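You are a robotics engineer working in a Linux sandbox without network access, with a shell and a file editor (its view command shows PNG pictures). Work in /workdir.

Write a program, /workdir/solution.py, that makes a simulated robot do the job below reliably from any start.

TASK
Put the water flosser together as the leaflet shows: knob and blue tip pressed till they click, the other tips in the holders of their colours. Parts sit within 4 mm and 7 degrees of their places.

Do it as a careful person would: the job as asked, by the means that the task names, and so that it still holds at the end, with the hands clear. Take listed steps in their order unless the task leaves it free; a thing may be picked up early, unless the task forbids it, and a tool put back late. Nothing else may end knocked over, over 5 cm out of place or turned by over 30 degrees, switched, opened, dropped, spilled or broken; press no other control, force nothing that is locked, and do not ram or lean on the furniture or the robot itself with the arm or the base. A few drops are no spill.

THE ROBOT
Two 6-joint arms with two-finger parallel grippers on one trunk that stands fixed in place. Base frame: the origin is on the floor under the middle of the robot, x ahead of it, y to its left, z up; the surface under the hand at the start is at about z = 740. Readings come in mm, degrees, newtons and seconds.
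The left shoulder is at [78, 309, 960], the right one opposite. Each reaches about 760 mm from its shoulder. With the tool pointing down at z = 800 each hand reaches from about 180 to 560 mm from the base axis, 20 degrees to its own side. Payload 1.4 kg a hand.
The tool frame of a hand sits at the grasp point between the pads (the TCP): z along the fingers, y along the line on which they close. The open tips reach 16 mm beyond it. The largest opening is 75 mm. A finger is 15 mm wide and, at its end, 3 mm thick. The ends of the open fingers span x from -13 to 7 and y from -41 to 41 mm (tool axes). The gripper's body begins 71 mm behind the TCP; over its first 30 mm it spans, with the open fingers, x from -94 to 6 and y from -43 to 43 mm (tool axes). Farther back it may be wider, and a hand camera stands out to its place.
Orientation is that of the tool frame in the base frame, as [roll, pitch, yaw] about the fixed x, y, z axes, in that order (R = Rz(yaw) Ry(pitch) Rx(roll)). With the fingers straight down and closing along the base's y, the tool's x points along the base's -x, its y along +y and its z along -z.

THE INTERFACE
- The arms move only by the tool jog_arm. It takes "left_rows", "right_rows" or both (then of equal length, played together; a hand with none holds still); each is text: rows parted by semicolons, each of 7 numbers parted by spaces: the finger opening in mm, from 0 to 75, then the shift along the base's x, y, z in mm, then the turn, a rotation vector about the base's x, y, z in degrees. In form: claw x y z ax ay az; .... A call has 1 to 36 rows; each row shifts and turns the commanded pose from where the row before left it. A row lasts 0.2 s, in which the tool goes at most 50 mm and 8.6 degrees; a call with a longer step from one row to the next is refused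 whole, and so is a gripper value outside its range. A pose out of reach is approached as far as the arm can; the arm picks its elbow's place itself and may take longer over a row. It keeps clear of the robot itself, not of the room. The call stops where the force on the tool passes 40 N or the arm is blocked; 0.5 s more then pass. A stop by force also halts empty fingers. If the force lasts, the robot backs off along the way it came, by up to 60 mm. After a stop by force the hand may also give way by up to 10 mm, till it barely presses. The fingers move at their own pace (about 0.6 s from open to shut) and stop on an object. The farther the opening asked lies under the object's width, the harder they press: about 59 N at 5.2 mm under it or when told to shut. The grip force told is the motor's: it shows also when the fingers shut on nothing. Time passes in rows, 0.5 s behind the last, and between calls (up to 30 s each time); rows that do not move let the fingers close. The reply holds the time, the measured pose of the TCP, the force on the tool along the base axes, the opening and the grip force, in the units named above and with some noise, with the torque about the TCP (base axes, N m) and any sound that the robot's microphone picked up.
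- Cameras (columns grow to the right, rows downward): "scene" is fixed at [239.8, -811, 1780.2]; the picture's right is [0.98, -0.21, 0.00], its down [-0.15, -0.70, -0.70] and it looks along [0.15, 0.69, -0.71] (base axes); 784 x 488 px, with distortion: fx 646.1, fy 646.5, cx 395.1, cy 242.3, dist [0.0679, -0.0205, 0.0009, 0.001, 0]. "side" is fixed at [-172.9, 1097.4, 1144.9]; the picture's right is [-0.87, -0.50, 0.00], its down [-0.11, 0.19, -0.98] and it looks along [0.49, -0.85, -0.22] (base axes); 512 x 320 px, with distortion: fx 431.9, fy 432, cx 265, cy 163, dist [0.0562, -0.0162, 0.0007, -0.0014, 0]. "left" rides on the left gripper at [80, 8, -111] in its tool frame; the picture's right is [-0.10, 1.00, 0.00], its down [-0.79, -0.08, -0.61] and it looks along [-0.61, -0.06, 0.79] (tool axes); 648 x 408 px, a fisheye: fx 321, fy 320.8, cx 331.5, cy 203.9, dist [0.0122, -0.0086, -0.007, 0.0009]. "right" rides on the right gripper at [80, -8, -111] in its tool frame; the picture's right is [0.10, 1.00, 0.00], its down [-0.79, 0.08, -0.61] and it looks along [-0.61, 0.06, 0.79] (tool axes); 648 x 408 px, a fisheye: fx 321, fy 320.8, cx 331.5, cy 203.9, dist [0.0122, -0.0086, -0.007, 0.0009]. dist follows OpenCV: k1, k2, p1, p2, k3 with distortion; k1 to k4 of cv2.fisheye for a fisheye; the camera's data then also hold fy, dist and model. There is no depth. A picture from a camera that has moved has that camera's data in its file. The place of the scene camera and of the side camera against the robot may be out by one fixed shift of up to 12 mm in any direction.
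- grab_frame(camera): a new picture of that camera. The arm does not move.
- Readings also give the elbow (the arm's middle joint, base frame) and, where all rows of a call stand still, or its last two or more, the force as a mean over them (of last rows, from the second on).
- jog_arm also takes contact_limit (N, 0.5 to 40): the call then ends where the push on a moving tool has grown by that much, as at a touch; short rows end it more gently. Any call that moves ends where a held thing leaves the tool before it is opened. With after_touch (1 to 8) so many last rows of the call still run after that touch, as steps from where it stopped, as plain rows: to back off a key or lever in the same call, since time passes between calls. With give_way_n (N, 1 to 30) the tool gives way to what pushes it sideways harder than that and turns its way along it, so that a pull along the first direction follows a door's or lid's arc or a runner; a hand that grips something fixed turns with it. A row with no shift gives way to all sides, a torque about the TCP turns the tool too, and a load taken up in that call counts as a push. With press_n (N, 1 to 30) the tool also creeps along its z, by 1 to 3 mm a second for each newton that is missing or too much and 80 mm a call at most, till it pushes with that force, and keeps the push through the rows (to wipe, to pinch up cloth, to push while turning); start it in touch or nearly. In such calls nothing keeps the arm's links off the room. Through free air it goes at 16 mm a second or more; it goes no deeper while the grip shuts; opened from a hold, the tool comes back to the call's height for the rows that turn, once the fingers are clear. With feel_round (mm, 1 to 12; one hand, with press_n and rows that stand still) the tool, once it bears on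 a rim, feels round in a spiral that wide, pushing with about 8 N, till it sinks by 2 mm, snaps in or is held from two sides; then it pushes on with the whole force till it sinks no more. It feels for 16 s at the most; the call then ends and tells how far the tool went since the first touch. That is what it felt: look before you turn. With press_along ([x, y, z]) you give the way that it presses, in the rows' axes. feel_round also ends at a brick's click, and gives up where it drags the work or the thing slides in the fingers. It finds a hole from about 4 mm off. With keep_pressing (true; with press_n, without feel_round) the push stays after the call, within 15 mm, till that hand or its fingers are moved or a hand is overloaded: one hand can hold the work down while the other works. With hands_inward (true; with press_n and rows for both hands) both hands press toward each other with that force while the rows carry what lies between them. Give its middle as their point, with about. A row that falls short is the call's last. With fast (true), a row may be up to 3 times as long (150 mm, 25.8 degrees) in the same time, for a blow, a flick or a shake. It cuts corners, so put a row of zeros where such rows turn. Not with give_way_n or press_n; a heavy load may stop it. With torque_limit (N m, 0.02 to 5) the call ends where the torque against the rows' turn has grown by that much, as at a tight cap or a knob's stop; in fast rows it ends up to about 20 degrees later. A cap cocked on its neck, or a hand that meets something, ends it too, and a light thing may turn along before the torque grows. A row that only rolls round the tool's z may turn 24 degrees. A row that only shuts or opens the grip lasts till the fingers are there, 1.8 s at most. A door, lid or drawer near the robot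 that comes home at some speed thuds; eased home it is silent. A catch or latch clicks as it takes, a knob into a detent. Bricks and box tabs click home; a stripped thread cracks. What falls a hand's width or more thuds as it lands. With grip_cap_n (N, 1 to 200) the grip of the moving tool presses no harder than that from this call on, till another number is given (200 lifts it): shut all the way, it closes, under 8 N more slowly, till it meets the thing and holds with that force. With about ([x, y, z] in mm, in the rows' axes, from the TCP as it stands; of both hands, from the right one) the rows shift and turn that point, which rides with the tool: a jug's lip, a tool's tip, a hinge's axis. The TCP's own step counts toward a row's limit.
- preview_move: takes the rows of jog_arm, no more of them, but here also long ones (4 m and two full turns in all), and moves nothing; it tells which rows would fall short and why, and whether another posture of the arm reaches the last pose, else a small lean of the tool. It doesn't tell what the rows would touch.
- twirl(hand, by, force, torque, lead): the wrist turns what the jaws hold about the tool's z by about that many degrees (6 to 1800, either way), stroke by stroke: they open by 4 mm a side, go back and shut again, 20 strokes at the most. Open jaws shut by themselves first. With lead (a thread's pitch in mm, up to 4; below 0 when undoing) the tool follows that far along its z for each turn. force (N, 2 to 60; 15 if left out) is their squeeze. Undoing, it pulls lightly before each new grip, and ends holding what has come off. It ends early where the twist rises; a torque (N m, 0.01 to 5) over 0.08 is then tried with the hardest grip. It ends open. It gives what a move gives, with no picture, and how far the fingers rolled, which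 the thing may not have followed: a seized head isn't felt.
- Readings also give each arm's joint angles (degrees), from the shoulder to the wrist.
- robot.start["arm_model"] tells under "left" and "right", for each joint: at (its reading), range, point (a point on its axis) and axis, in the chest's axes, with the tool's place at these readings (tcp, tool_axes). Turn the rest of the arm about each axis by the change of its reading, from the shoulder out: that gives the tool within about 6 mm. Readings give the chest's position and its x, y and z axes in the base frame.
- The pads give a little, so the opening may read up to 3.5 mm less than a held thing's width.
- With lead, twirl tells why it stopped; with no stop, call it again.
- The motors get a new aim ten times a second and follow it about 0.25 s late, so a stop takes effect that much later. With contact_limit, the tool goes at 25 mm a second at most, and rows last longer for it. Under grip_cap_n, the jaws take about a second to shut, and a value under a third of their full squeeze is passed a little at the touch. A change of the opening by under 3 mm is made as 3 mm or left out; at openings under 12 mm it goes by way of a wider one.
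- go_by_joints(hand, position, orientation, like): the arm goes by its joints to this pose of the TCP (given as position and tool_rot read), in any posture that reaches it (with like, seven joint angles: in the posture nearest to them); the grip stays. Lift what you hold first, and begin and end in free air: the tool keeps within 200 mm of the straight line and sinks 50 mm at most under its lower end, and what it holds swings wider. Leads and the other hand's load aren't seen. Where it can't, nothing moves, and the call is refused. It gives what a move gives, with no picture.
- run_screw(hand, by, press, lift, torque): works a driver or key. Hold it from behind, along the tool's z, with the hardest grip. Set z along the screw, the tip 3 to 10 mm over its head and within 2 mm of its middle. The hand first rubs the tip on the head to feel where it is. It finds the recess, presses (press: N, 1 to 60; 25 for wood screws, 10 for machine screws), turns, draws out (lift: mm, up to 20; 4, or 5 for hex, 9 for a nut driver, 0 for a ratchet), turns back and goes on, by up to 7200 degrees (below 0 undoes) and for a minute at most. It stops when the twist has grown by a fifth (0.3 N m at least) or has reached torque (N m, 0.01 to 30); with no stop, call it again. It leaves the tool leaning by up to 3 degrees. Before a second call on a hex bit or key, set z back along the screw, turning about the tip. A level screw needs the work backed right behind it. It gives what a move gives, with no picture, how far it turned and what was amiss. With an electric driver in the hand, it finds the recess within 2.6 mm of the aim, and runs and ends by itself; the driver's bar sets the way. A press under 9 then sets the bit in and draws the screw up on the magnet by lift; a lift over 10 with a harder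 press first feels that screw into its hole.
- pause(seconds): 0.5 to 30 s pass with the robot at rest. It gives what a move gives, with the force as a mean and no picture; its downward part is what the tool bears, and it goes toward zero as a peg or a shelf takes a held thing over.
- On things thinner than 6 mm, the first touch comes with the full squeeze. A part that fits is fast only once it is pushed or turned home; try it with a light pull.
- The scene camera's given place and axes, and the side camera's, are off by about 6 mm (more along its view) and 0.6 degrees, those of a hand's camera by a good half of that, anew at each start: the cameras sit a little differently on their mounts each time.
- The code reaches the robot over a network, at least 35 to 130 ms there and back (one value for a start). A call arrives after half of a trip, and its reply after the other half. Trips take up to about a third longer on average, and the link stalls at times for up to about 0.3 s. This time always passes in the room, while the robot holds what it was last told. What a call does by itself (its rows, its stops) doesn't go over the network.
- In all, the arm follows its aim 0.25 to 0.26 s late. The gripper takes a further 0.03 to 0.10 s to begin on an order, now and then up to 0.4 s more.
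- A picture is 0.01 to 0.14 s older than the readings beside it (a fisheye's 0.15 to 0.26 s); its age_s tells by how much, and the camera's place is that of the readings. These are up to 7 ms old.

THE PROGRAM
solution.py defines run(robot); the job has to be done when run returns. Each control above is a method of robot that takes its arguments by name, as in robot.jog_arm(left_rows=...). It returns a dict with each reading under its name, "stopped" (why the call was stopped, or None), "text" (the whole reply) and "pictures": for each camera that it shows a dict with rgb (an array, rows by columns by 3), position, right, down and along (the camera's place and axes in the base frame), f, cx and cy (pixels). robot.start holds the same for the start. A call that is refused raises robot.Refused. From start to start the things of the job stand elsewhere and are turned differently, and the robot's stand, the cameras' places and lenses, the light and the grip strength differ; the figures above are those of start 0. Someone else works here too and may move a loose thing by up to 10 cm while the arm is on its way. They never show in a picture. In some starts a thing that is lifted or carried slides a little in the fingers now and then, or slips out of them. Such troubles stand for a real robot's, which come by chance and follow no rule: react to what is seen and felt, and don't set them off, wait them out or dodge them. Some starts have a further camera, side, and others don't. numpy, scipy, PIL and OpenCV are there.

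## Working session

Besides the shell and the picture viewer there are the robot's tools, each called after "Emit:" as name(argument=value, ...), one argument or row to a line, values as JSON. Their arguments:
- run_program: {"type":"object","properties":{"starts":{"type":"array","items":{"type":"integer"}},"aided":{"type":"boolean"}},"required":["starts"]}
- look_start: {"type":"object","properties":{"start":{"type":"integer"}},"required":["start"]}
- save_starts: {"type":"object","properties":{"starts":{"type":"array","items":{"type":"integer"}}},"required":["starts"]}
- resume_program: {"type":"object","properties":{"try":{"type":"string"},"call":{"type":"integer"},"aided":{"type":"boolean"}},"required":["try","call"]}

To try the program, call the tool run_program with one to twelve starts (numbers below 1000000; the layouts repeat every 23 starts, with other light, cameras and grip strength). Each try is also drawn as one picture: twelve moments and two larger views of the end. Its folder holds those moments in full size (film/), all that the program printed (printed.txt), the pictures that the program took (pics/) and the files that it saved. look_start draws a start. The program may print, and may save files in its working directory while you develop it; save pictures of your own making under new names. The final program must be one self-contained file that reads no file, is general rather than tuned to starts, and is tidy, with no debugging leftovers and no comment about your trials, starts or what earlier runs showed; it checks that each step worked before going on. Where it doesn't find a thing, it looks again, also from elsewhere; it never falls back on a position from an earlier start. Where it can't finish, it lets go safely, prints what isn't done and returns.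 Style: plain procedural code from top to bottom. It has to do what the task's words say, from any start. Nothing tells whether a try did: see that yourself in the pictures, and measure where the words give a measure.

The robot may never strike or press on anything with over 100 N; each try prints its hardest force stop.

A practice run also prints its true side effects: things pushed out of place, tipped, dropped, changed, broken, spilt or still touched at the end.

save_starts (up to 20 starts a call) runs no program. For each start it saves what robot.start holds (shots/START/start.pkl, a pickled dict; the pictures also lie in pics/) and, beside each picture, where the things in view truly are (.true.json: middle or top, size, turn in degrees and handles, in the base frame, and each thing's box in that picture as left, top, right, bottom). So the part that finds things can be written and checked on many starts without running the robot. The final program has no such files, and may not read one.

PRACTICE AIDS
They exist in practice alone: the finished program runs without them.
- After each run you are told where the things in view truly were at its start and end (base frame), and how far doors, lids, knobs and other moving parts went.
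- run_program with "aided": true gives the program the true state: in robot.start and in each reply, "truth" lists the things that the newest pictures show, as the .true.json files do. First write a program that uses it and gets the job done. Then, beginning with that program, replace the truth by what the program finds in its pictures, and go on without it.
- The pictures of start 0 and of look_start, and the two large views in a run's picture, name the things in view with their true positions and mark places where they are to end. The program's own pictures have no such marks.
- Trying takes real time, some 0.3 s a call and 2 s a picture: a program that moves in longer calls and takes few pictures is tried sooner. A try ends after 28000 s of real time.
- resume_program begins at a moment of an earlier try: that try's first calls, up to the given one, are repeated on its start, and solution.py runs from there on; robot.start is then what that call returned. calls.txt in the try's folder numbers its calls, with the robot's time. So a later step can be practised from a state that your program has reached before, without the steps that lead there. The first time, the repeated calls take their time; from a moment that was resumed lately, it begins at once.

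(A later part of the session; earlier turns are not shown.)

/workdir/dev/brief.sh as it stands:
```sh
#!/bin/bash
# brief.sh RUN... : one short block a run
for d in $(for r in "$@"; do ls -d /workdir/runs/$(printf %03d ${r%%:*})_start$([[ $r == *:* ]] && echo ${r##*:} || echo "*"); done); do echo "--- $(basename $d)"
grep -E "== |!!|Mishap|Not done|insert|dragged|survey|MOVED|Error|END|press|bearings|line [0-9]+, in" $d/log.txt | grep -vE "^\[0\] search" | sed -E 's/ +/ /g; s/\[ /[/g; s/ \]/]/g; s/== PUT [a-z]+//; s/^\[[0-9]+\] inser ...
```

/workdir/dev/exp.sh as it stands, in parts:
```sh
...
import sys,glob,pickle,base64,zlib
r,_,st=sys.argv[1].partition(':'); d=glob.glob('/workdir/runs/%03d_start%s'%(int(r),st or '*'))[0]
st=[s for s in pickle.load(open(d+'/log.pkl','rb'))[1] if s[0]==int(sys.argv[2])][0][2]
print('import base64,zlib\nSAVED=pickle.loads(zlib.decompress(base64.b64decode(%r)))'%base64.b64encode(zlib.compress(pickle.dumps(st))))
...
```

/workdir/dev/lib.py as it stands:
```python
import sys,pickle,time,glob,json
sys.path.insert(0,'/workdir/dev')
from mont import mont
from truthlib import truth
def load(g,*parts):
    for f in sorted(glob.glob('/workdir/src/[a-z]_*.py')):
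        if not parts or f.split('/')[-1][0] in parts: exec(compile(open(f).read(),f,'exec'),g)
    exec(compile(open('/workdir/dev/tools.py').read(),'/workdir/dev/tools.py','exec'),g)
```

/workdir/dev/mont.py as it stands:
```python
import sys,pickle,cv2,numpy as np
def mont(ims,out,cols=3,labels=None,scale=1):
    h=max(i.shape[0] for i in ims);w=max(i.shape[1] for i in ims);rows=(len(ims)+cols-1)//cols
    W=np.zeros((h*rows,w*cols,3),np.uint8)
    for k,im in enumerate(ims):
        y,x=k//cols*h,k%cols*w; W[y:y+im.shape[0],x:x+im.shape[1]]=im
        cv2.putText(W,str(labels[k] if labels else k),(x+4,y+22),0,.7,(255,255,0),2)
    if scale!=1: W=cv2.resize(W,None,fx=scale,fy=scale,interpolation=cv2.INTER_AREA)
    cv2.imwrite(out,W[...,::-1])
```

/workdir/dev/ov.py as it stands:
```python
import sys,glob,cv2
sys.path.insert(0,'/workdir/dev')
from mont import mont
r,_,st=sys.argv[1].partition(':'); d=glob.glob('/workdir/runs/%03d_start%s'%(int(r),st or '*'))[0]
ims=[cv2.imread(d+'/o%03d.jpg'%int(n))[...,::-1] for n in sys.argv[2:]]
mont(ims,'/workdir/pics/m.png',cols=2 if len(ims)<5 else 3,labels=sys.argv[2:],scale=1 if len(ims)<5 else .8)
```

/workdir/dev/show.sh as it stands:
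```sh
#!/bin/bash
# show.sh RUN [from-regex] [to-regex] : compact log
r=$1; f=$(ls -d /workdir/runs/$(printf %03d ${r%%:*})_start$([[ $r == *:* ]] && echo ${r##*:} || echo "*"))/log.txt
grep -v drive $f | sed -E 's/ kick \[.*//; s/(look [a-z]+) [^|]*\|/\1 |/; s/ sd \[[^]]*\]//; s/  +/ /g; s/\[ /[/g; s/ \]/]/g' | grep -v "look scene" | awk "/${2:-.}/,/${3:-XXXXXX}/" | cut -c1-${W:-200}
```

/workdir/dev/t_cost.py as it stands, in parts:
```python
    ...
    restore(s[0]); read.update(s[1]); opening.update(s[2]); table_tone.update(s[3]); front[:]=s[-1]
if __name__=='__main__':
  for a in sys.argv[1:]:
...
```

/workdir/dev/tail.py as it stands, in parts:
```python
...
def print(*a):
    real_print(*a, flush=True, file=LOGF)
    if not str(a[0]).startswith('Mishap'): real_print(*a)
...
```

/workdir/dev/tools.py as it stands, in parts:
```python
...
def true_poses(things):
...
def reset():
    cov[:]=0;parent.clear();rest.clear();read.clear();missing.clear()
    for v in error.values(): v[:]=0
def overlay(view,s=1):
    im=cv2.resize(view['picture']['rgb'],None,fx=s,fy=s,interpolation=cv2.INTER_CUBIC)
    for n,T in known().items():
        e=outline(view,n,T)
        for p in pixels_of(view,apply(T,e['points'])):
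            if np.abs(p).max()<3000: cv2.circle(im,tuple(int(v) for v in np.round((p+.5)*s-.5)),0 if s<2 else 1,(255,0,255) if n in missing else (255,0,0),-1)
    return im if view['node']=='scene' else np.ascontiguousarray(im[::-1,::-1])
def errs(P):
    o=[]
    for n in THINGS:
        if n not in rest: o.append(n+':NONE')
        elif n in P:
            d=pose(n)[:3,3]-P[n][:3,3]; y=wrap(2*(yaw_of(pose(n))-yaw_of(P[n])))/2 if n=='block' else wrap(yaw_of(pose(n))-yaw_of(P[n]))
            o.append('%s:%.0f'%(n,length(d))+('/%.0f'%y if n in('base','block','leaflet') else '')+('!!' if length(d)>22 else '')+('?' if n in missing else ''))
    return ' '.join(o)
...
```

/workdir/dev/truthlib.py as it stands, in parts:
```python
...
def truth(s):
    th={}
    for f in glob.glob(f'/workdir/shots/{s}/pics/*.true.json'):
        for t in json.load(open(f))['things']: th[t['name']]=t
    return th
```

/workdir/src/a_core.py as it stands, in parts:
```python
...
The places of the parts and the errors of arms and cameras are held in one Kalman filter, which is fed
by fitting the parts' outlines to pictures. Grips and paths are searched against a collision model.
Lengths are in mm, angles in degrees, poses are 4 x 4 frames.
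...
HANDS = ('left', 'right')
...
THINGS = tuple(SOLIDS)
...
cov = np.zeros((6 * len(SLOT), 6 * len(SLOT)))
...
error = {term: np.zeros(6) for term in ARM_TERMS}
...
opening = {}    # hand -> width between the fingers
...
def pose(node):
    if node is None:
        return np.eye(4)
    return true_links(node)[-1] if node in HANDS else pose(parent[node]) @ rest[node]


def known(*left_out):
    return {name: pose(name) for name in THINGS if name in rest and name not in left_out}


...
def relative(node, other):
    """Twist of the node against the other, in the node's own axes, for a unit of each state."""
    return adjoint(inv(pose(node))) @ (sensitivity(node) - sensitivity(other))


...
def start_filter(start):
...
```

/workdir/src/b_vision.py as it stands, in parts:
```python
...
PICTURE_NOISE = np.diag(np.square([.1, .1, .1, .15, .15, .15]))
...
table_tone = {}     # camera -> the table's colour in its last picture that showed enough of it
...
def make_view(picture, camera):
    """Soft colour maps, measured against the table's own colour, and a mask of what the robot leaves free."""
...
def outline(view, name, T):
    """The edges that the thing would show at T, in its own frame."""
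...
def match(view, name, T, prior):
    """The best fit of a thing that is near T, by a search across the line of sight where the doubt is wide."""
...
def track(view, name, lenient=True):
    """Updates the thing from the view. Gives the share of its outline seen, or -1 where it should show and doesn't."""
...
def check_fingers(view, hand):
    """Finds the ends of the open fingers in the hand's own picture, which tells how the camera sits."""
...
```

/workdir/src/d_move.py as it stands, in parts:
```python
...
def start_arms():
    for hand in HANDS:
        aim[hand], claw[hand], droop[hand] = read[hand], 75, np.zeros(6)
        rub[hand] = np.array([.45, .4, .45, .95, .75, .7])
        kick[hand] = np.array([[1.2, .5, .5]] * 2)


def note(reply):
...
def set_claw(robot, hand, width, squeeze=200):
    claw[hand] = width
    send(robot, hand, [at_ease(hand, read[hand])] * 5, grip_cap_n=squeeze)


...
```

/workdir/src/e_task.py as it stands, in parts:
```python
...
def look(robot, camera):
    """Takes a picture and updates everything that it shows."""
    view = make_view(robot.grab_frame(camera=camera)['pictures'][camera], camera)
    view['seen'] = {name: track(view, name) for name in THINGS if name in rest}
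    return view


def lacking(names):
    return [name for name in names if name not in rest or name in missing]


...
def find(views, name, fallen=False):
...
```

View /workdir/pics/m.png

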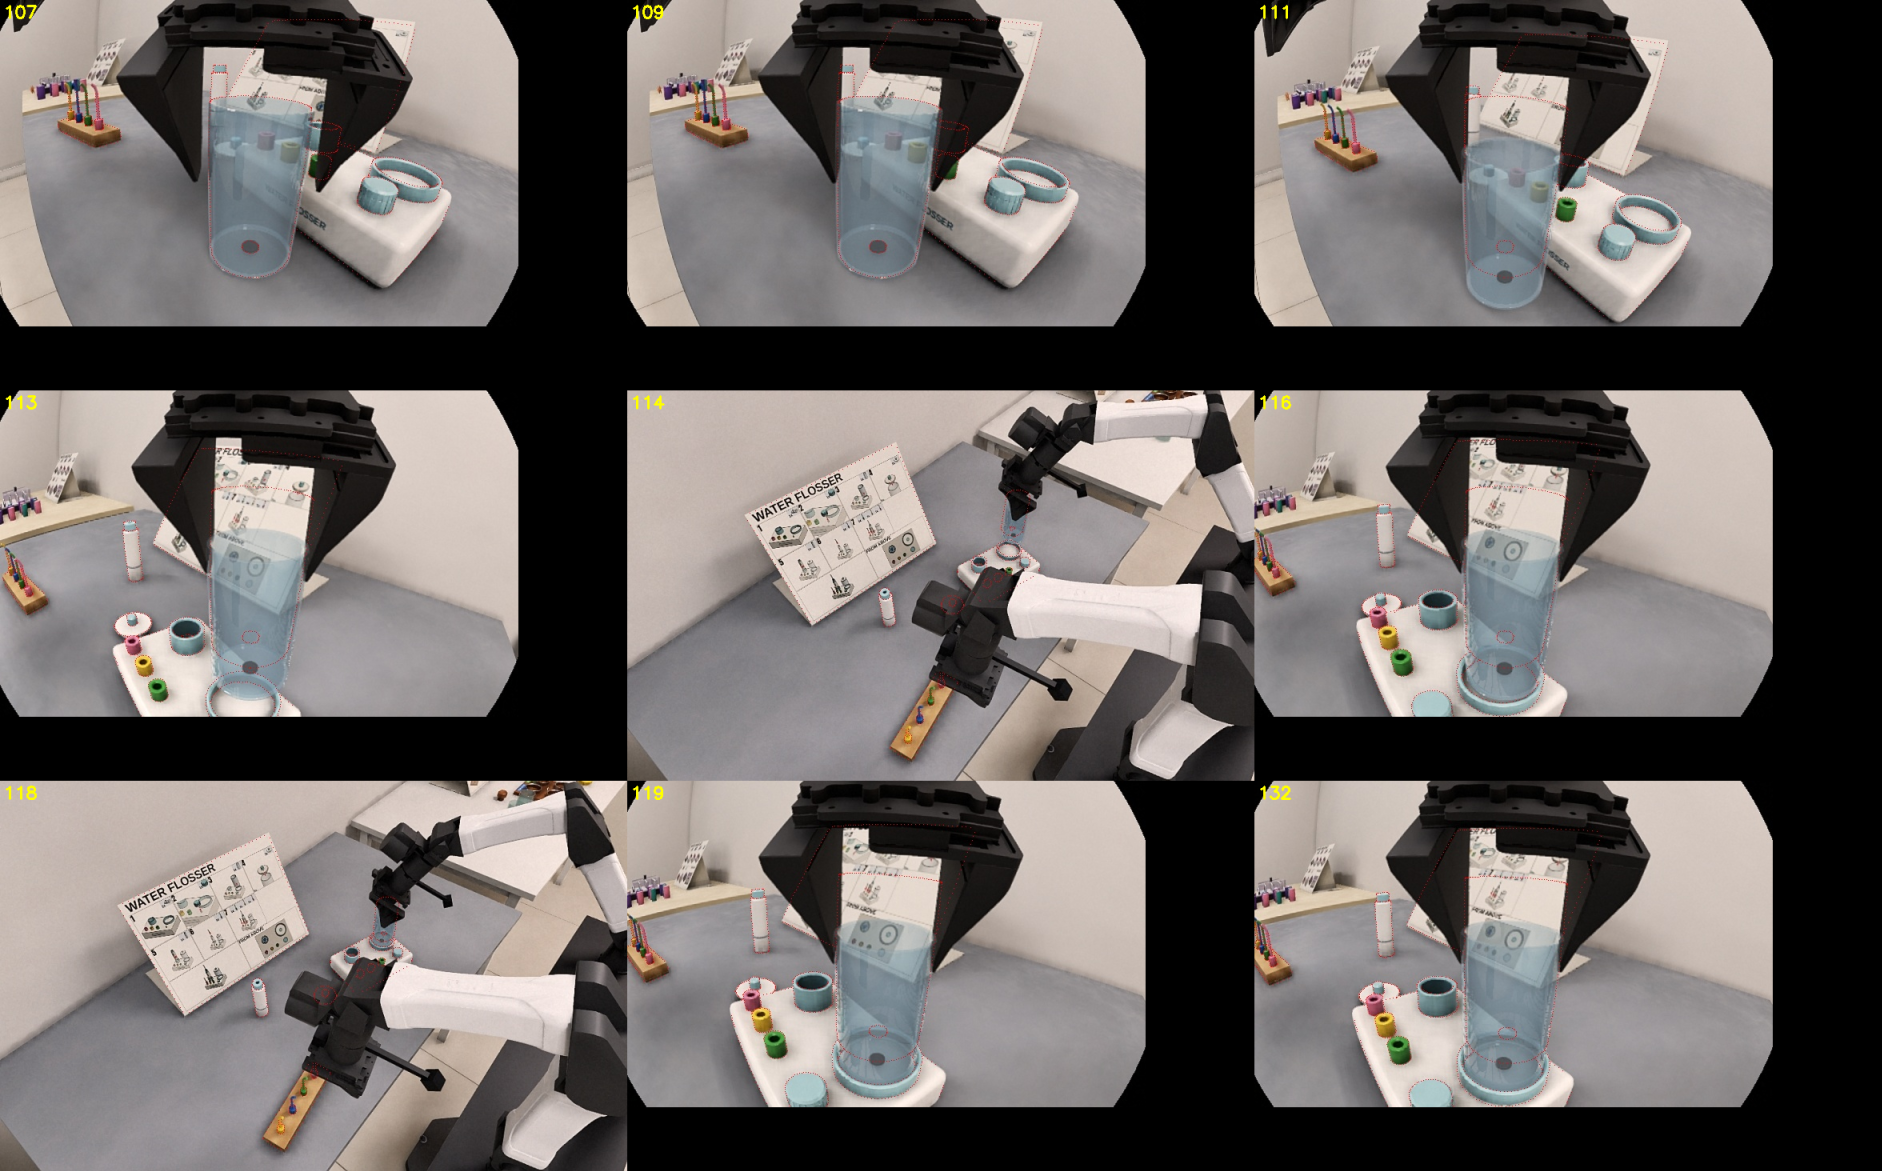

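```bash
cd /workdir; W=2500 dev/brief.sh 23:108 23:109 23:111 23:113; W=190 dev/show.sh 23:109 '^\[8\]' '^\[60\]' | head -60
```

```text
--- 023_start108
[8] ROUND['knob', 'tank', 'lid', 'wand', 'blue', 'green', 'yellow', 'pink'] [8] base R50/30: 2.3 [26] dragged [483.5 1.5 -154.3] no; [26] base L50/30: 1.3 Mishap: the fingers missed the base [39] base R50/40: 1.8 [57] dragged [485.1 50.4 -102.9] no; [57] knob L 4/30: 5.7 Mishap: the fingers missed the knob [109] knob L 4/30: 8.1 Mishap: the fingers missed the knob [134] knob L 4/30: 8.8 Mishap: the fingers missed the knob [173] base L50/20: 1.1 [187] !! jog_arm stopped in row 18 (left hand): the held thing left the tool [] Mishap: the base slipped out of the left hand [188] bearings [0. -0. 0. -0. -0.1 0.] [193] survey no; [193] knob L 4/40: 6.5 ins <snap> pr6 OK; [248] tank R55/20: 1.2 ins OK; [289] lid R14/30: 2.9 ins OK; [326] wand L62/30: 1.2 ins pr2 OK; [378] blue L42/30: 5.5 ins <snap> pr5 OK; [422] green L42/30: 3.9 ins OK; [460] yellow L18/50: 6.1 ins OK; [493] pink L42/40: 6.2 ins OK; [540] ROUND[] [541] END real 1131 s 

--- 023_start109
[8] ROUND['knob', 'tank', 'lid', 'wand', 'blue', 'green', 'yellow', 'pink'] [36] survey [36] base L50/30: 1.4 Mishap: the base was not where it had been [47] survey no; [47] base L50/30: 2.3 Mishap: the base was not where it had been [55] survey no; [55] base L50/40: 4.5 Mishap: the base was not where it had been [66] survey no; [66] base R50/60: 4.9 [101] dragged [565. 94.2 -52.1] no; [101] knob L 4/30: 5.7 Mishap: the knob was not where it had been [110] search yellow True (([493. , 404. , 746.3]), 1) MOVED 21 [110] survey no; [110] base L50/20: 1.1 [127] dragged [530.7 110.2 -57.3] no; [127] knob R 4/30: 6.8 ins <snap> pr5 OK; [175] tank L75/60: 4.3 ins pr1 ins pr1 ins pr1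 ins pr1 ins pr1 ins pr3 OK; [403] lid L14/40: 3.5 Mishap: the lid was not where it had been [411] survey no; [411] lid R14/50: 4.0 ins OK; [459] wand L62/20: 1.2 ins OK; [499] blue L42/30: 4.2 ins <snap> pr7 OK; [545] green L42/20: 3.6 ins OK; [576] yellow L42/40: 4.0 ins OK; [612] pink L42/40: 4.0 ins OK; [662] ROUND[] [663] END real 1382 s 

--- 023_start111
[8] ROUND['knob', 'tank', 'lid', 'wand', 'blue', 'green', 'yellow', 'pink'] [8] base L50/50: 5.2 Mishap: the base was not where it had been [20] survey no; [20] base L50/50: 5.8 Mishap: the base was not where it had been [31] survey no; [31] base L50/40: 6.6 [84] dragged [600.4 104.4 60.7] no; [84] base L50/20: 2.6 Mishap: the base was not where it had been [95] survey no; [95] base L50/20: 4.2 [114] dragged [563.5 117.4 -57.2] no; [114] base L50/20: 1.1 [131] dragged [531.7 113.6 -70.2] no; [131] knob L 4/20: 5.5 ins <snap> pr5 OK; [204] tank L55/30: 1.3 ins OK; [263] lid L14/30: 3.1 ins pr2 OK; [314] wand L62/20: 1.2 ins OK; [382] blue L42/30: 4.4 ins <snap> pr6 OK; [428] green L42/20: 3.6 ins OK; [475] yellow L18/50: 4.2 ins OK; [510] pink L42/40: 4.3 ins OK; [555] yellow L42/20:12.0 OK; [572] ROUND[] [573] END real 1142 s 

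--- 023_start113
[8] ROUND['knob', 'tank', 'lid', 'wand', 'blue', 'green', 'yellow', 'pink'] [8] base L50/30: 2.4 Mishap: the base was not where it had been [17] search base True [17] survey no; [17] base L50/40: 3.5 [36] dragged [516.8 114.8 -50.7] no; [36] knob L 4/20: 5.2 ins <snap> pr5 OK; [94] tank L55/30: 1.3 ins OK; [125] lid L14/30: 3.0 ins OK; [153] wand L62/40: 1.5 ins OK; [192] blue L42/30: 3.7 ins <snap> pr5 OK; [245] green L42/30: 3.5 ins OK; [282] yellow L42/40: 3.8 ins OK; [328] pink L42/40: 3.8 ins OK; [390] ROUND['tank'] [394] survey OK; [401] ROUND[] [402] END real 896 s 

[8] search blue False None 
[8] search yellow False None 
[8] fingers right True
[8] == ROUND ['knob', 'tank', 'lid', 'wand', 'blue', 'green', 'yellow', 'pink'] 
[11] look left blo:0.9 tan:0.9 wan:0.3 gre:0.9 pin:0.9
[12] search blue False None 
[12] search yellow True (array([503.7, 400.9, 746.3]), 1) 
[12] fingers left True
[12] search blue False None 
[15] look right bas:0.2 blo:0.5 wan:0.3 lid:1.0
[16] search blue False None 
[16] fingers right True
[16] search blue False None 
[19] look left lea:-1.0 tan:0.4 wan:-1.0 lid:0.9 kno:1.0
[20] search blue False None 
[20] fingers left True
[20] search blue False None 
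[23] look right bas:0.9 blo:0.7 lea:0.8 tan:0.8 wan:0.8 lid:1.0 kno:1.0 pin:0.6
[24] search blue False None 
[24] fingers right False
[24] search blue False None 
[27] look left bas:0.9 blo:0.9 lea:0.8 wan:0.5 kno:-1.0 gre:0.9 yel:0.9
[28] search blue False None 
[28] search yellow False (array([474. , 415.1, 746.2]), 1) 
[28] fingers left True
[28] search blue False None 
[28] search yellow True (array([474.8, 411.6, 747.5]), 92) 
[31] look right bas:0.7 lea:0.6 tan:0.7 lid:1.0 kno:0.9
[32] search blue False None 
[32] fingers right True
[32] search blue False None 
[35] look left bas:0.6 blo:0.8 lea:0.5 wan:0.9 lid:1.0 kno:1.0 gre:0.9 pin:0.7
[36] search blue False None 
[36] fingers left True
[36] search blue True (array([484.8, 360.5, 746.3]), 0) 
[36] survey 
[36] == TAKE base L50/30: 1.4 (array([582.1, 106.7, -93.3]), array([520., 100., -50.]))
[38] look left | in tool [52.5 -48.4 204.] axis [-29.1 -0.3 -49.4]
[41] look left | in tool [10.2 -49.3 140.6] axis [-28.5 -0.3 -49.7]
[43] look left | in tool [21.7 -65.7 110.1] axis [-29.5 1.6 -49.1]
Mishap: the base was not where it had been
[46] look left | in tool [-238.2 -22.5 226.2] axis [0.1 -0.7 -57.3]
[47] fingers left True
[47] survey 
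[47] == STEP knob False
[47] == TAKE base L50/30: 2.3 (array([589.9, 107. , -96.7]), array([560., 100., -50.]))
[49] look left | in tool [85.3 -43.1 182.8] axis [-28.9 -0.6 -49.5]
[52] look left | in tool [50.3 -48.7 118.] axis [-28.6 0.2 -49.7]
Mishap: the base was not where it had been
[54] look left | in tool [-241.3 -24.5 229.1] axis [-0.1 0. -57.3]
[55] fingers left True
[55] survey 
[55] == STEP knob False
[55] == TAKE base L50/40: 4.5 (array([590.1, 107.5, -96.7]), array([580., 100., -30.]))
[57] look left | in tool [83.1 -49.5 178.3] axis [-36.9 -0.7 -43.8]
[60] look left | in tool [34.9 -54.7 121.6] axis [-36.4 -0.2 -44.3]
```

```bash
cd /workdir; python dev/ov.py 23:109 3 4 7 8 19 23 38 41 43; grep -E "look|search|fingers" runs/023_start109/log.txt | head -50 | cut -c1-170
```

```text
[0] fingers left False
[0] fingers right True
[0] search base True (array([590.6,  98.2, 740. ]), 0) 
[0] search block True (array([484.6, 330.4, 740.1]), 0) 
[0] search leaflet True (array([841.6, 120.1, 740.1]), 31) 
[0] search tank True (array([751.2, 162.6, 739.9]), 0) 
[0] search wand True (array([567.5, 242.6, 740. ]), 0) 
[0] search lid True (array([ 514.5, -157.2,  740. ]), 0) 
[0] search knob True (array([481.4,   5.2, 739.9]), 0) 
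[0] search blue False None 
[0] search green True (array([478.8, 311.4, 746.1]), 0) 
[0] search yellow False None 
[0] search pink True (array([468.9, 266.9, 746.3]), 1) 
[3] look left bas:-1.0 lea:0.2 wan:-1.0 gre:0.9 pin:0.9
[4] look scene bas:0.9 blo:0.9 lea:1.0 tan:1.0 wan:0.7 lid:1.0 kno:1.0 gre:0.8 pin:0.9
[4] search blue False None 
[4] search yellow False None 
[4] fingers left True
[7] look right bas:0.1 blo:0.7 wan:0.7 lid:1.0 pin:0.9
[8] look scene bas:0.9 blo:0.9 lea:1.0 tan:1.0 wan:0.7 lid:1.0 gre:1.0 pin:0.9
[8] search blue False None 
[8] search yellow False None 
[8] fingers right True
[11] look left blo:0.9 tan:0.9 wan:0.3 gre:0.9 pin:0.9
[12] look scene bas:0.9 blo:0.7 lea:1.0 tan:1.0 wan:0.7 lid:1.0 kno:1.0 gre:0.8 pin:0.8
[12] search blue False None 
[12] search yellow True (array([503.7, 400.9, 746.3]), 1) 
[12] fingers left True
[12] search blue False None 
[15] look right bas:0.2 blo:0.5 wan:0.3 lid:1.0
[16] look scene bas:0.9 blo:0.7 lea:1.0 tan:1.0 wan:0.7 lid:0.9 gre:0.7 pin:0.9
[16] search blue False None 
[16] fingers right True
[16] search blue False None 
[19] look left lea:-1.0 tan:0.4 wan:-1.0 lid:0.9 kno:1.0
[20] look scene bas:0.9 blo:0.8 lea:1.0 tan:1.0 wan:0.7 lid:1.0 kno:1.0 gre:0.7 pin:1.0
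[20] search blue False None 
[20] fingers left True
[20] search blue False None 
[23] look right bas:0.9 blo:0.7 lea:0.8 tan:0.8 wan:0.8 lid:1.0 kno:1.0 pin:0.6
[24] look scene bas:0.9 blo:0.8 lea:1.0 tan:1.0 wan:0.7 lid:1.0 gre:0.8 pin:1.0
[24] search blue False None 
[24] fingers right False
[24] search blue False None 
[27] look left bas:0.9 blo:0.9 lea:0.8 wan:0.5 kno:-1.0 gre:0.9 yel:0.9
[28] look scene bas:0.8 blo:1.0 lea:0.5 tan:1.0 wan:0.7 lid:1.0 kno:1.0 gre:0.8 yel:-1.0 pin:0.9
[28] search blue False None 
[28] search yellow False (array([474. , 415.1, 746.2]), 1) 
[28] fingers left True
[28] search blue False None 
```

View /workdir/pics/m.png

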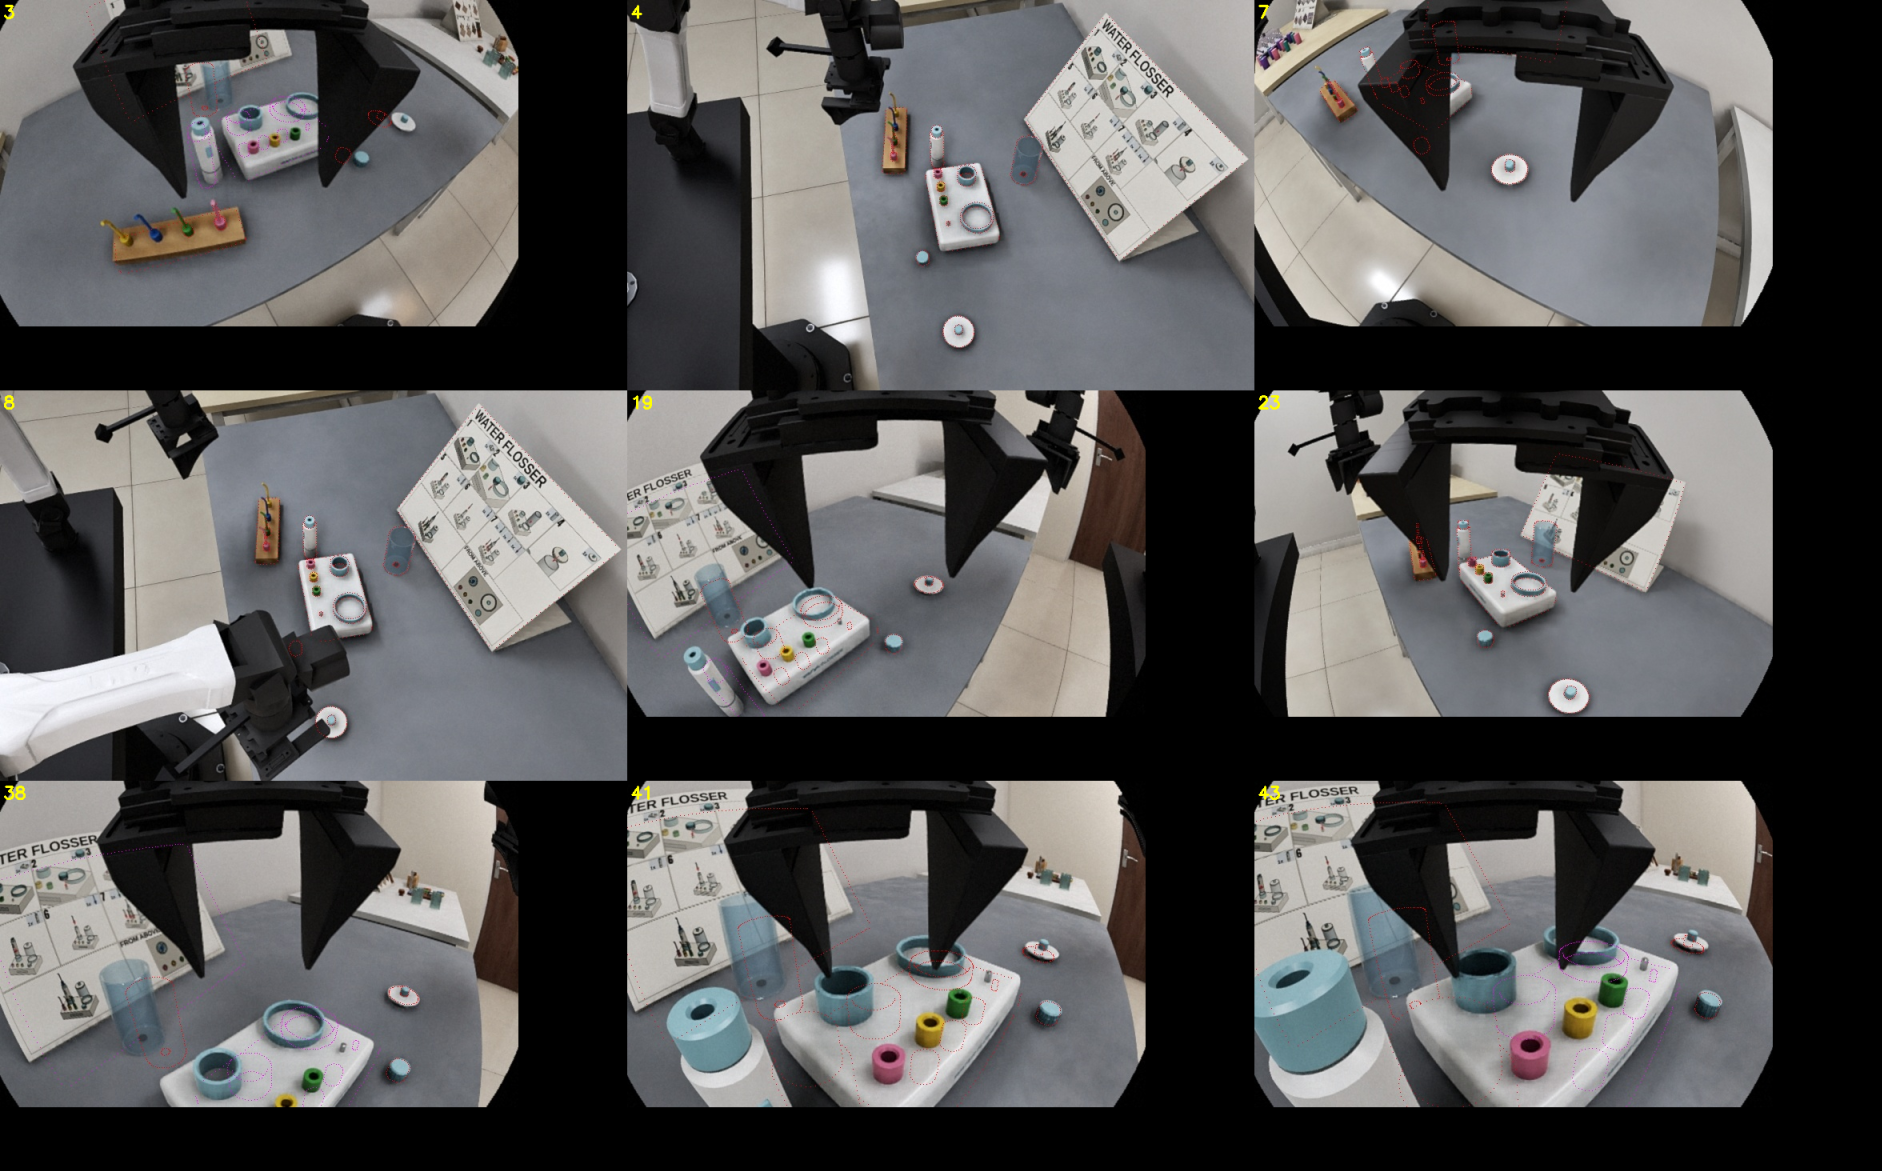

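Emit:
save_starts(
  starts=[100,101,102,103,104,105,106,107,108,109,110,111,112,113,114,115,116,117,124,126],
)

```text
shots/100: start.pkl, pics/000_scene.true.json, pics/000_right.true.json, pics/000_left.true.json, pics/000_side.true.json
shots/101: start.pkl, pics/000_scene.true.json, pics/000_right.true.json, pics/000_left.true.json, pics/000_side.true.json
shots/102: start.pkl, pics/000_scene.true.json, pics/000_right.true.json, pics/000_left.true.json, pics/000_side.true.json
shots/103: start.pkl, pics/000_scene.true.json, pics/000_right.true.json, pics/000_left.true.json, pics/000_side.true.json
shots/104: start.pkl, pics/000_scene.true.json, pics/000_right.true.json, pics/000_left.true.json, pics/000_side.true.json
shots/105: start.pkl, pics/000_scene.true.json, pics/000_right.true.json, pics/000_left.true.json, pics/000_side.true.json
shots/106: start.pkl, pics/000_scene.true.json, pics/000_right.true.json, pics/000_left.true.json, pics/000_side.true.json
shots/107: start.pkl, pics/000_scene.true.json, pics/000_right.true.json, pics/000_left.true.json, pics/000_side.true.json
shots/108: start.pkl, pics/000_scene.true.json, pics/000_right.true.json, pics/000_left.true.json, pics/000_side.true.json
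shots/109: start.pkl, pics/000_scene.true.json, pics/000_right.true.json, pics/000_left.true.json, pics/000_side.true.json
shots/110: start.pkl, pics/000_scene.true.json, pics/000_right.true.json, pics/000_left.true.json, pics/000_side.true.json
shots/111: start.pkl, pics/000_scene.true.json, pics/000_right.true.json, pics/000_left.true.json, pics/000_side.true.json
shots/112: start.pkl, pics/000_scene.true.json, pics/000_right.true.json, pics/000_left.true.json, pics/000_side.true.json
shots/113: start.pkl, pics/000_scene.true.json, pics/000_right.true.json, pics/000_left.true.json, pics/000_side.true.json
shots/114: start.pkl, pics/000_scene.true.json, pics/000_right.true.json, pics/000_left.true.json, pics/000_side.true.json
shots/115: start.pkl, pics/000_scene.true.json, pics/000_right.true.json, pics/000_left.true.json, pics/000_side.true.json
shots/116: start.pkl, pics/000_scene.true.json, pics/000_right.true.json, pics/000_left.true.json, pics/000_side.true.json
shots/117: start.pkl, pics/000_scene.true.json, pics/000_right.true.json, pics/000_left.true.json, pics/000_side.true.json
shots/124: start.pkl, pics/000_scene.true.json, pics/000_right.true.json, pics/000_left.true.json, pics/000_side.true.json
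shots/126: start.pkl, pics/000_scene.true.json, pics/000_right.true.json, pics/000_left.true.json, pics/000_side.true.json
```

```bash
cd /workdir; cat dev/truthlib.py dev/mont.py; ls shots | tr '\n' ' '; ls runs | tr '\n' ' '
```

```text
import json,glob,pickle,numpy as np
def truth(s):
    th={}
    for f in glob.glob(f'/workdir/shots/{s}/pics/*.true.json'):
        for t in json.load(open(f))['things']: th[t['name']]=t
    return th
import sys,pickle,cv2,numpy as np
def mont(ims,out,cols=3,labels=None,scale=1):
    h=max(i.shape[0] for i in ims);w=max(i.shape[1] for i in ims);rows=(len(ims)+cols-1)//cols
    W=np.zeros((h*rows,w*cols,3),np.uint8)
    for k,im in enumerate(ims):
        y,x=k//cols*h,k%cols*w; W[y:y+im.shape[0],x:x+im.shape[1]]=im
        cv2.putText(W,str(labels[k] if labels else k),(x+4,y+22),0,.7,(255,255,0),2)
    if scale!=1: W=cv2.resize(W,None,fx=scale,fy=scale,interpolation=cv2.INTER_AREA)
    cv2.imwrite(out,W[...,::-1])
0 1 10 100 101 102 103 104 105 106 107 108 109 11 110 111 112 113 114 115 116 117 12 124 126 13 14 15 16 17 18 19 2 20 21 22 3 4 5 6 7 8 9 002_start1 004_start13 005_start13 006_start0 007_start0 008_start10 009_start20 010_start20 011_start20 012_start20 013_start3 014_start20 015_start20 016_start19 016_start3 017_start100 017_start101 017_start102 017_start103 017_start104 017_start105 018_start103 019_start103 020_start103 021_start102 022_start124 022_start126 023_start106 023_start107 023_start108 023_start109 023_start110 023_start111 023_start112 023_start113 023_start114 023_start115 023_start116 023_start117 
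```

```bash
cd /workdir/dev; cat > t_start.py <<'E'
# t_start.py RUN:START.. : replays the looks of a try up to its first grip
from lib import *
load(globals(),'a','b','c','d','e')
class Fake:
    def grab_frame(s,camera): return s.r
def replay(a,verbose=False,upto=60):
    r,_,st=a.partition(':'); d=glob.glob('/workdir/runs/%03d_start%s'%(int(r),st or '*'))[0]
    log=pickle.load(open(d+'/log.pkl','rb'))[0]; start=log[0][2]; P=true_poses(truth(st).values())
    reset(); table_tone.clear(); start_filter(start); start_arms()
    views=[make_view(start['pictures'][c],c) for c in ('scene',*HANDS)]
    f=[check_fingers(v,h) for h,v in zip(HANDS,views[1:])]
    for name in THINGS:
        find(views,name)
        if verbose: print(name,errs(P).replace(':NONE',''),error['left offset'],error['right offset'])
    print(a,f,errs(P))
    robot=Fake(); line=[]; ims=[]; last=None
    for n,(name,k,r) in enumerate(log[1:upto],1):
        if name!='grab_frame':
            note(r)
            if 'grip_cap_n' in k: break
            continue
        robot.r=r; cam=k['camera']; v=look(robot,cam)
        if cam=='scene' and last is not None and log[n-1][0]=='grab_frame':
            for t in lacking(THINGS): find([last,v],t)
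            if opening[last['node'].split()[0]]>74: check_fingers(last,last['node'].split()[0])
        last=v if cam!='scene' else None
        if verbose: print(n,cam,' '.join('%s:%.1f'%(t[:3],s) for t,s in v['seen'].items() if s),'|',errs(P),error['left offset'],error['right offset']); ims.append((n,overlay(v)))
        if cam!='scene': line.append('%s%d/%d'%(cam[0],sum(s>0 for s in v['seen'].values()),sum(s<0 for s in v['seen'].values())))
    print('   ',' '.join(line),errs(P))
    return ims
if __name__=='__main__':
    args=[a for a in sys.argv[1:] if ':' in a]; show=[int(a) for a in sys.argv[1:] if ':' not in a]
    for a in args:
        ims=replay(a,bool(show),max(show)+1 if show else 45)
        if show: mont([i for n,i in ims if n in show],'/workdir/pics/m.png',cols=3,labels=[n for n,i in ims if n in show],scale=.8)
E
time python t_start.py 23:109 3 4 7 11 19 23
```

```text
base base:5/-0 block leaflet tank wand lid knob blue green yellow pink [-0.31  0.5   0.54  2.09  2.57 -0.19] [ 0.57 -0.26 -0.34 -1.97  0.22 -0.94]
block base:9/-0 block:8/-0 leaflet tank wand lid knob blue green yellow pink [-0.26  0.52  0.54  2.2   2.42 -0.29] [ 0.71 -0.21 -0.38 -1.91  0.2  -0.97]
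leaflet base:10/-0 block:9/-0 tank wand lid knob blue green yellow pink [-0.26  0.52  0.53  2.21  2.39 -0.25] [ 0.72 -0.2  -0.39 -1.87  0.12 -0.82]
tank base:10/-0 block:9/-0 tank:9 wand lid knob blue green yellow pink [-0.26  0.53  0.54  2.25  2.38 -0.21] [ 0.73 -0.26 -0.36 -1.78  0.28 -0.69]
wand base:10/-0 block:9/-0 tank:10 wand:8 lid knob blue green yellow pink [-0.26  0.53  0.54  2.26  2.38 -0.23] [ 0.73 -0.25 -0.36 -1.8   0.28 -0.72]
lid base:10/-0 block:9/-0 tank:10 wand:8 lid:10 knob blue green yellow pink [-0.26  0.53  0.54  2.26  2.38 -0.22] [ 0.73 -0.26 -0.35 -1.81  0.28 -0.73]
knob base:10/-0 block:9/-0 tank:10 wand:8 lid:10 knob:9 blue green yellow pink [-0.25  0.54  0.56  2.33  2.38 -0.23] [ 0.67 -0.28 -0.34 -1.7   0.34 -0.98]
blue base:10/-0 block:9/-0 tank:10 wand:8 lid:10 knob:9 blue green yellow pink [-0.25  0.54  0.56  2.33  2.38 -0.23] [ 0.67 -0.28 -0.34 -1.7   0.34 -0.98]
green base:11/-0 block:10/-0 tank:11 wand:10 lid:12 knob:10 blue green:11 yellow pink [-0.24  0.53  0.54  2.29  2.33 -0.26] [ 0.67 -0.25 -0.35 -1.8   0.35 -0.98]
yellow base:11/-0 block:10/-0 tank:11 wand:10 lid:12 knob:10 blue green:11 yellow pink [-0.24  0.53  0.54  2.29  2.33 -0.26] [ 0.67 -0.25 -0.35 -1.8   0.35 -0.98]
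pink base:12/-0 block:10/-0 tank:12 wand:10 lid:12 knob:11 blue green:12 yellow pink:11 [-0.24  0.53  0.54  2.28  2.33 -0.27] [ 0.66 -0.24 -0.36 -1.81  0.35 -1.  ]
23:109 [False, True] base:12/-0 block:10/-0 tank:12 wand:10 lid:12 knob:11 blue:NONE green:12 yellow:NONE pink:11
3 left bas:-1.0 lea:0.2 wan:-1.0 gre:0.9 pin:0.9 | base:9/-0? block:8/-0 tank:9 wand:7? lid:9 knob:8 blue:NONE green:8 yellow:NONE pink:8 [ 1.12 -0.87  0.59  2.05  2.07  3.73] [ 0.64 -0.28 -0.34 -1.75  0.39 -1.02]
4 scene bas:0.9 blo:0.9 lea:1.0 tan:1.0 wan:0.7 lid:1.0 kno:1.0 gre:0.8 pin:0.9 | base:10/-0 block:9/-0 tank:10 wand:9 lid:11 knob:10 blue:NONE green:8 yellow:NONE pink:9 [ 1.41 -1.05  0.75  1.99  2.35  4.36] [ 0.65 -0.2  -0.4  -1.77  0.42 -0.96]
7 right bas:0.1 blo:0.7 wan:0.7 lid:1.0 pin:0.9 | base:11/-0 block:9/-0 tank:11 wand:9 lid:10 knob:9 blue:NONE green:8 yellow:NONE pink:9 [ 1.42 -1.05  0.76  2.01  2.3   4.23] [ 0.27 -0.04 -0.65 -2.09  0.26 -1.72]
8 scene bas:0.9 blo:0.9 lea:1.0 tan:1.0 wan:0.7 lid:1.0 gre:1.0 pin:0.9 | base:10/-0 block:8/0 tank:11 wand:9 lid:10 knob:9 blue:NONE green:8 yellow:NONE pink:9 [ 1.45 -0.99  0.85  1.8   2.4   4.33] [ 0.29  0.   -0.69 -2.06  0.27 -1.75]
11 left blo:0.9 tan:0.9 wan:0.3 gre:0.9 pin:0.9 | base:11/-0 block:16/-5 tank:15 wand:9 lid:11 knob:10 blue:NONE green:17 yellow:NONE pink:18 [ 1.39 -0.89  1.02  2.24  1.95  3.84] [ 0.3  -0.05 -0.66 -2.06  0.28 -1.77]
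12 scene bas:0.9 blo:0.7 lea:1.0 tan:1.0 wan:0.7 lid:1.0 kno:1.0 gre:0.8 pin:0.8 | base:11/-0 block:12/-3 tank:12 wand:8 lid:11 knob:10 blue:NONE green:14 yellow:12 pink:14 [ 1.71 -0.93  0.71  2.33  1.95  3.75] [ 0.29 -0.08 -0.66 -2.03  0.25 -1.73]
15 right bas:0.2 blo:0.5 wan:0.3 lid:1.0 | base:11/-0 block:12/-2 tank:12 wand:8 lid:11 knob:10 blue:NONE green:13 yellow:12 pink:14 [ 1.78 -0.92  0.71  2.27  1.96  3.78] [ 0.22  0.09 -0.73 -1.97  0.24 -1.84]
16 scene bas:0.9 blo:0.7 lea:1.0 tan:1.0 wan:0.7 lid:0.9 gre:0.7 pin:0.9 | base:13/-0 block:13/-2 tank:14 wand:10 lid:12 knob:11 blue:NONE green:14 yellow:13 pink:14 [ 1.85 -1.01  0.65  2.41  1.91  3.63] [ 0.29  0.08 -0.73 -1.98  0.23 -1.84]
19 left lea:-1.0 tan:0.4 wan:-1.0 lid:0.9 kno:1.0 | base:13/-0 block:13/-2 tank:14 wand:10? lid:12 knob:21 blue:NONE green:14 yellow:13 pink:14 [ 2.39 -0.96  0.83  2.38  2.02  4.66] [ 0.24  0.06 -0.69 -2.02  0.22 -1.8 ]
20 scene bas:0.9 blo:0.8 lea:1.0 tan:1.0 wan:0.7 lid:1.0 kno:1.0 gre:0.7 pin:1.0 | base:14/-0 block:13/-2 tank:15 wand:11 lid:13 knob:12 blue:NONE green:14 yellow:13 pink:15 [ 2.42 -1.03  0.83  2.43  1.96  4.7 ] [ 0.29  0.04 -0.68 -2.    0.21 -1.8 ]
23 right bas:0.9 blo:0.7 lea:0.8 tan:0.8 wan:0.8 lid:1.0 kno:1.0 pin:0.6 | base:14/-0 block:13/-1 tank:15 wand:11 lid:13 knob:12 blue:NONE green:15 yellow:13 pink:15 [ 2.43 -1.07  0.81  2.46  1.99  4.72] [ 0.26  0.   -0.76 -1.83  0.07 -1.88]
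    l3/2 r5/0 l5/0 r4/0 l3/2 r8/0 base:14/-0 block:13/-1 tank:15 wand:11 lid:13 knob:12 blue:NONE green:15 yellow:13 pink:15
real	0m13.626s
user	0m15.436s
sys	0m0.588s
```

```bash
cd /workdir/dev; cat > x3.py <<'E'
from t_start import *
import t_start
d=glob.glob('/workdir/runs/023_start109')[0]
log=pickle.load(open(d+'/log.pkl','rb'))[0]; start=log[0][2]
reset(); start_filter(start); start_arms()
views=[make_view(start['pictures'][c],c) for c in ('scene',*HANDS)]
f=[check_fingers(v,h) for h,v in zip(HANDS,views[1:])]
for name in THINGS: find(views,name)
ims=[overlay(v) for v in views]
note(log[1][2]); note(log[2][2])
v=make_view(log[3][2]['pictures']['left'],'left'); ims.append(overlay(v))
for name in known():
    T=pose(name);H=relative(name,v['node']); P=H@cov@H.T+PICTURE_NOISE
    e=outline(v,name,T)
    if len(e['points'])>10:
        m=match(v,name,T,P); print(name,np.sqrt(np.diag(P)),{k:np.round(m[k],2) for k in ('twist','agree','due','total','support','share','surprise')})
for name in known():
    s=track(v,name); print(name,s,error['left offset'])
    if s>0 and len(ims)<6: ims.append(overlay(v))
mont(ims,'/workdir/pics/m.png',cols=3,scale=.8)
E
python x3.py
```

```text
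base [9.33 7.66 9.66 1.16 1.12 0.83] {'twist': array([-10.22, -22.37, -11.96,  -2.78,   2.57,  -0.53]), 'agree': np.int64(49), 'due': np.int64(293), 'total': np.int64(294), 'support': np.float64(0.21), 'share': np.float64(0.17), 'surprise': np.float64(4.23)}
block [8.9  9.39 9.86 1.2  1.09 0.85] {'twist': array([-1.56,  2.27, -9.75,  1.96, -1.01, -3.41]), 'agree': np.int64(47), 'due': np.int64(71), 'total': np.int64(71), 'support': np.float64(0.7), 'share': np.float64(0.66), 'surprise': np.float64(6.03)}
leaflet [11.16  6.86 14.14  1.12  0.95  1.08] {'twist': array([ 13.44,   6.67, -40.83,  -2.66,   1.93,  -0.55]), 'agree': np.int64(15), 'due': np.int64(38), 'total': np.int64(112), 'support': np.float64(0.83), 'share': np.float64(0.19), 'surprise': np.float64(4.08)}
tank [ 7.92 10.28 12.36  1.14  1.16  6.06] {'twist': array([11.99,  8.46, 31.27,  0.71, -2.34,  0.  ]), 'agree': np.int64(10), 'due': np.int64(31), 'total': np.int64(83), 'support': np.float64(0.34), 'share': np.float64(0.17), 'surprise': np.float64(2.67)}
wand [8.44 9.35 9.98 1.14 1.15 6.06] {'twist': array([ -3.85, -29.46, -17.3 ,  -1.96,   0.2 ,  -0.28]), 'agree': np.int64(9), 'due': np.int64(65), 'total': np.int64(80), 'support': np.float64(0.32), 'share': np.float64(0.14), 'surprise': np.float64(3.37)}
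lid [7.25 9.17 9.49 1.14 1.16 6.06] {'twist': array([0., 0., 0., 0., 0., 0.]), 'agree': np.int64(0), 'due': np.int64(0), 'total': np.int64(54), 'support': np.float64(0.0), 'share': np.float64(0.0), 'surprise': np.float64(0.0)}
knob [7.25 9.11 8.16 1.14 1.16 6.06] {'twist': array([0., 0., 0., 0., 0., 0.]), 'agree': np.int64(0), 'due': np.int64(0), 'total': np.int64(28), 'support': np.float64(0.0), 'share': np.float64(0.0), 'surprise': np.float64(0.0)}
green [8.83 9.15 9.61 1.25 1.34 6.06] {'twist': array([-31.24, -16.  , -14.72,  -1.37,   2.31,  -0.67]), 'agree': np.int64(12), 'due': np.int64(16), 'total': np.int64(16), 'support': np.float64(0.86), 'share': np.float64(0.75), 'surprise': np.float64(3.79)}
pink [8.76 8.77 9.13 1.24 1.29 6.06] {'twist': array([-36.9 ,   4.47, -18.9 ,  -1.11,   1.02,   0.65]), 'agree': np.int64(30), 'due': np.int64(35), 'total': np.int64(35), 'support': np.float64(0.97), 'share': np.float64(0.86), 'surprise': np.float64(4.79)}
base -1 [-0.24  0.53  0.54  2.28  2.33 -0.27]
block 0 [-0.24  0.53  0.54  2.28  2.33 -0.27]
leaflet 0.19132653061224492 [ 0.52 -0.73  0.47  1.98  1.29  0.57]
tank 0 [ 0.52 -0.73  0.47  1.98  1.29  0.57]
wand -1 [ 0.52 -0.73  0.47  1.98  1.29  0.57]
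lid 0 [ 0.52 -0.73  0.47  1.98  1.29  0.57]
knob 0 [ 0.52 -0.73  0.47  1.98  1.29  0.57]
green 0.8620689655172413 [ 0.59 -0.89  0.45  2.19  1.39  0.99]
pink 0.8529411764705882 [ 1.12 -0.87  0.59  2.05  2.07  3.73]
```

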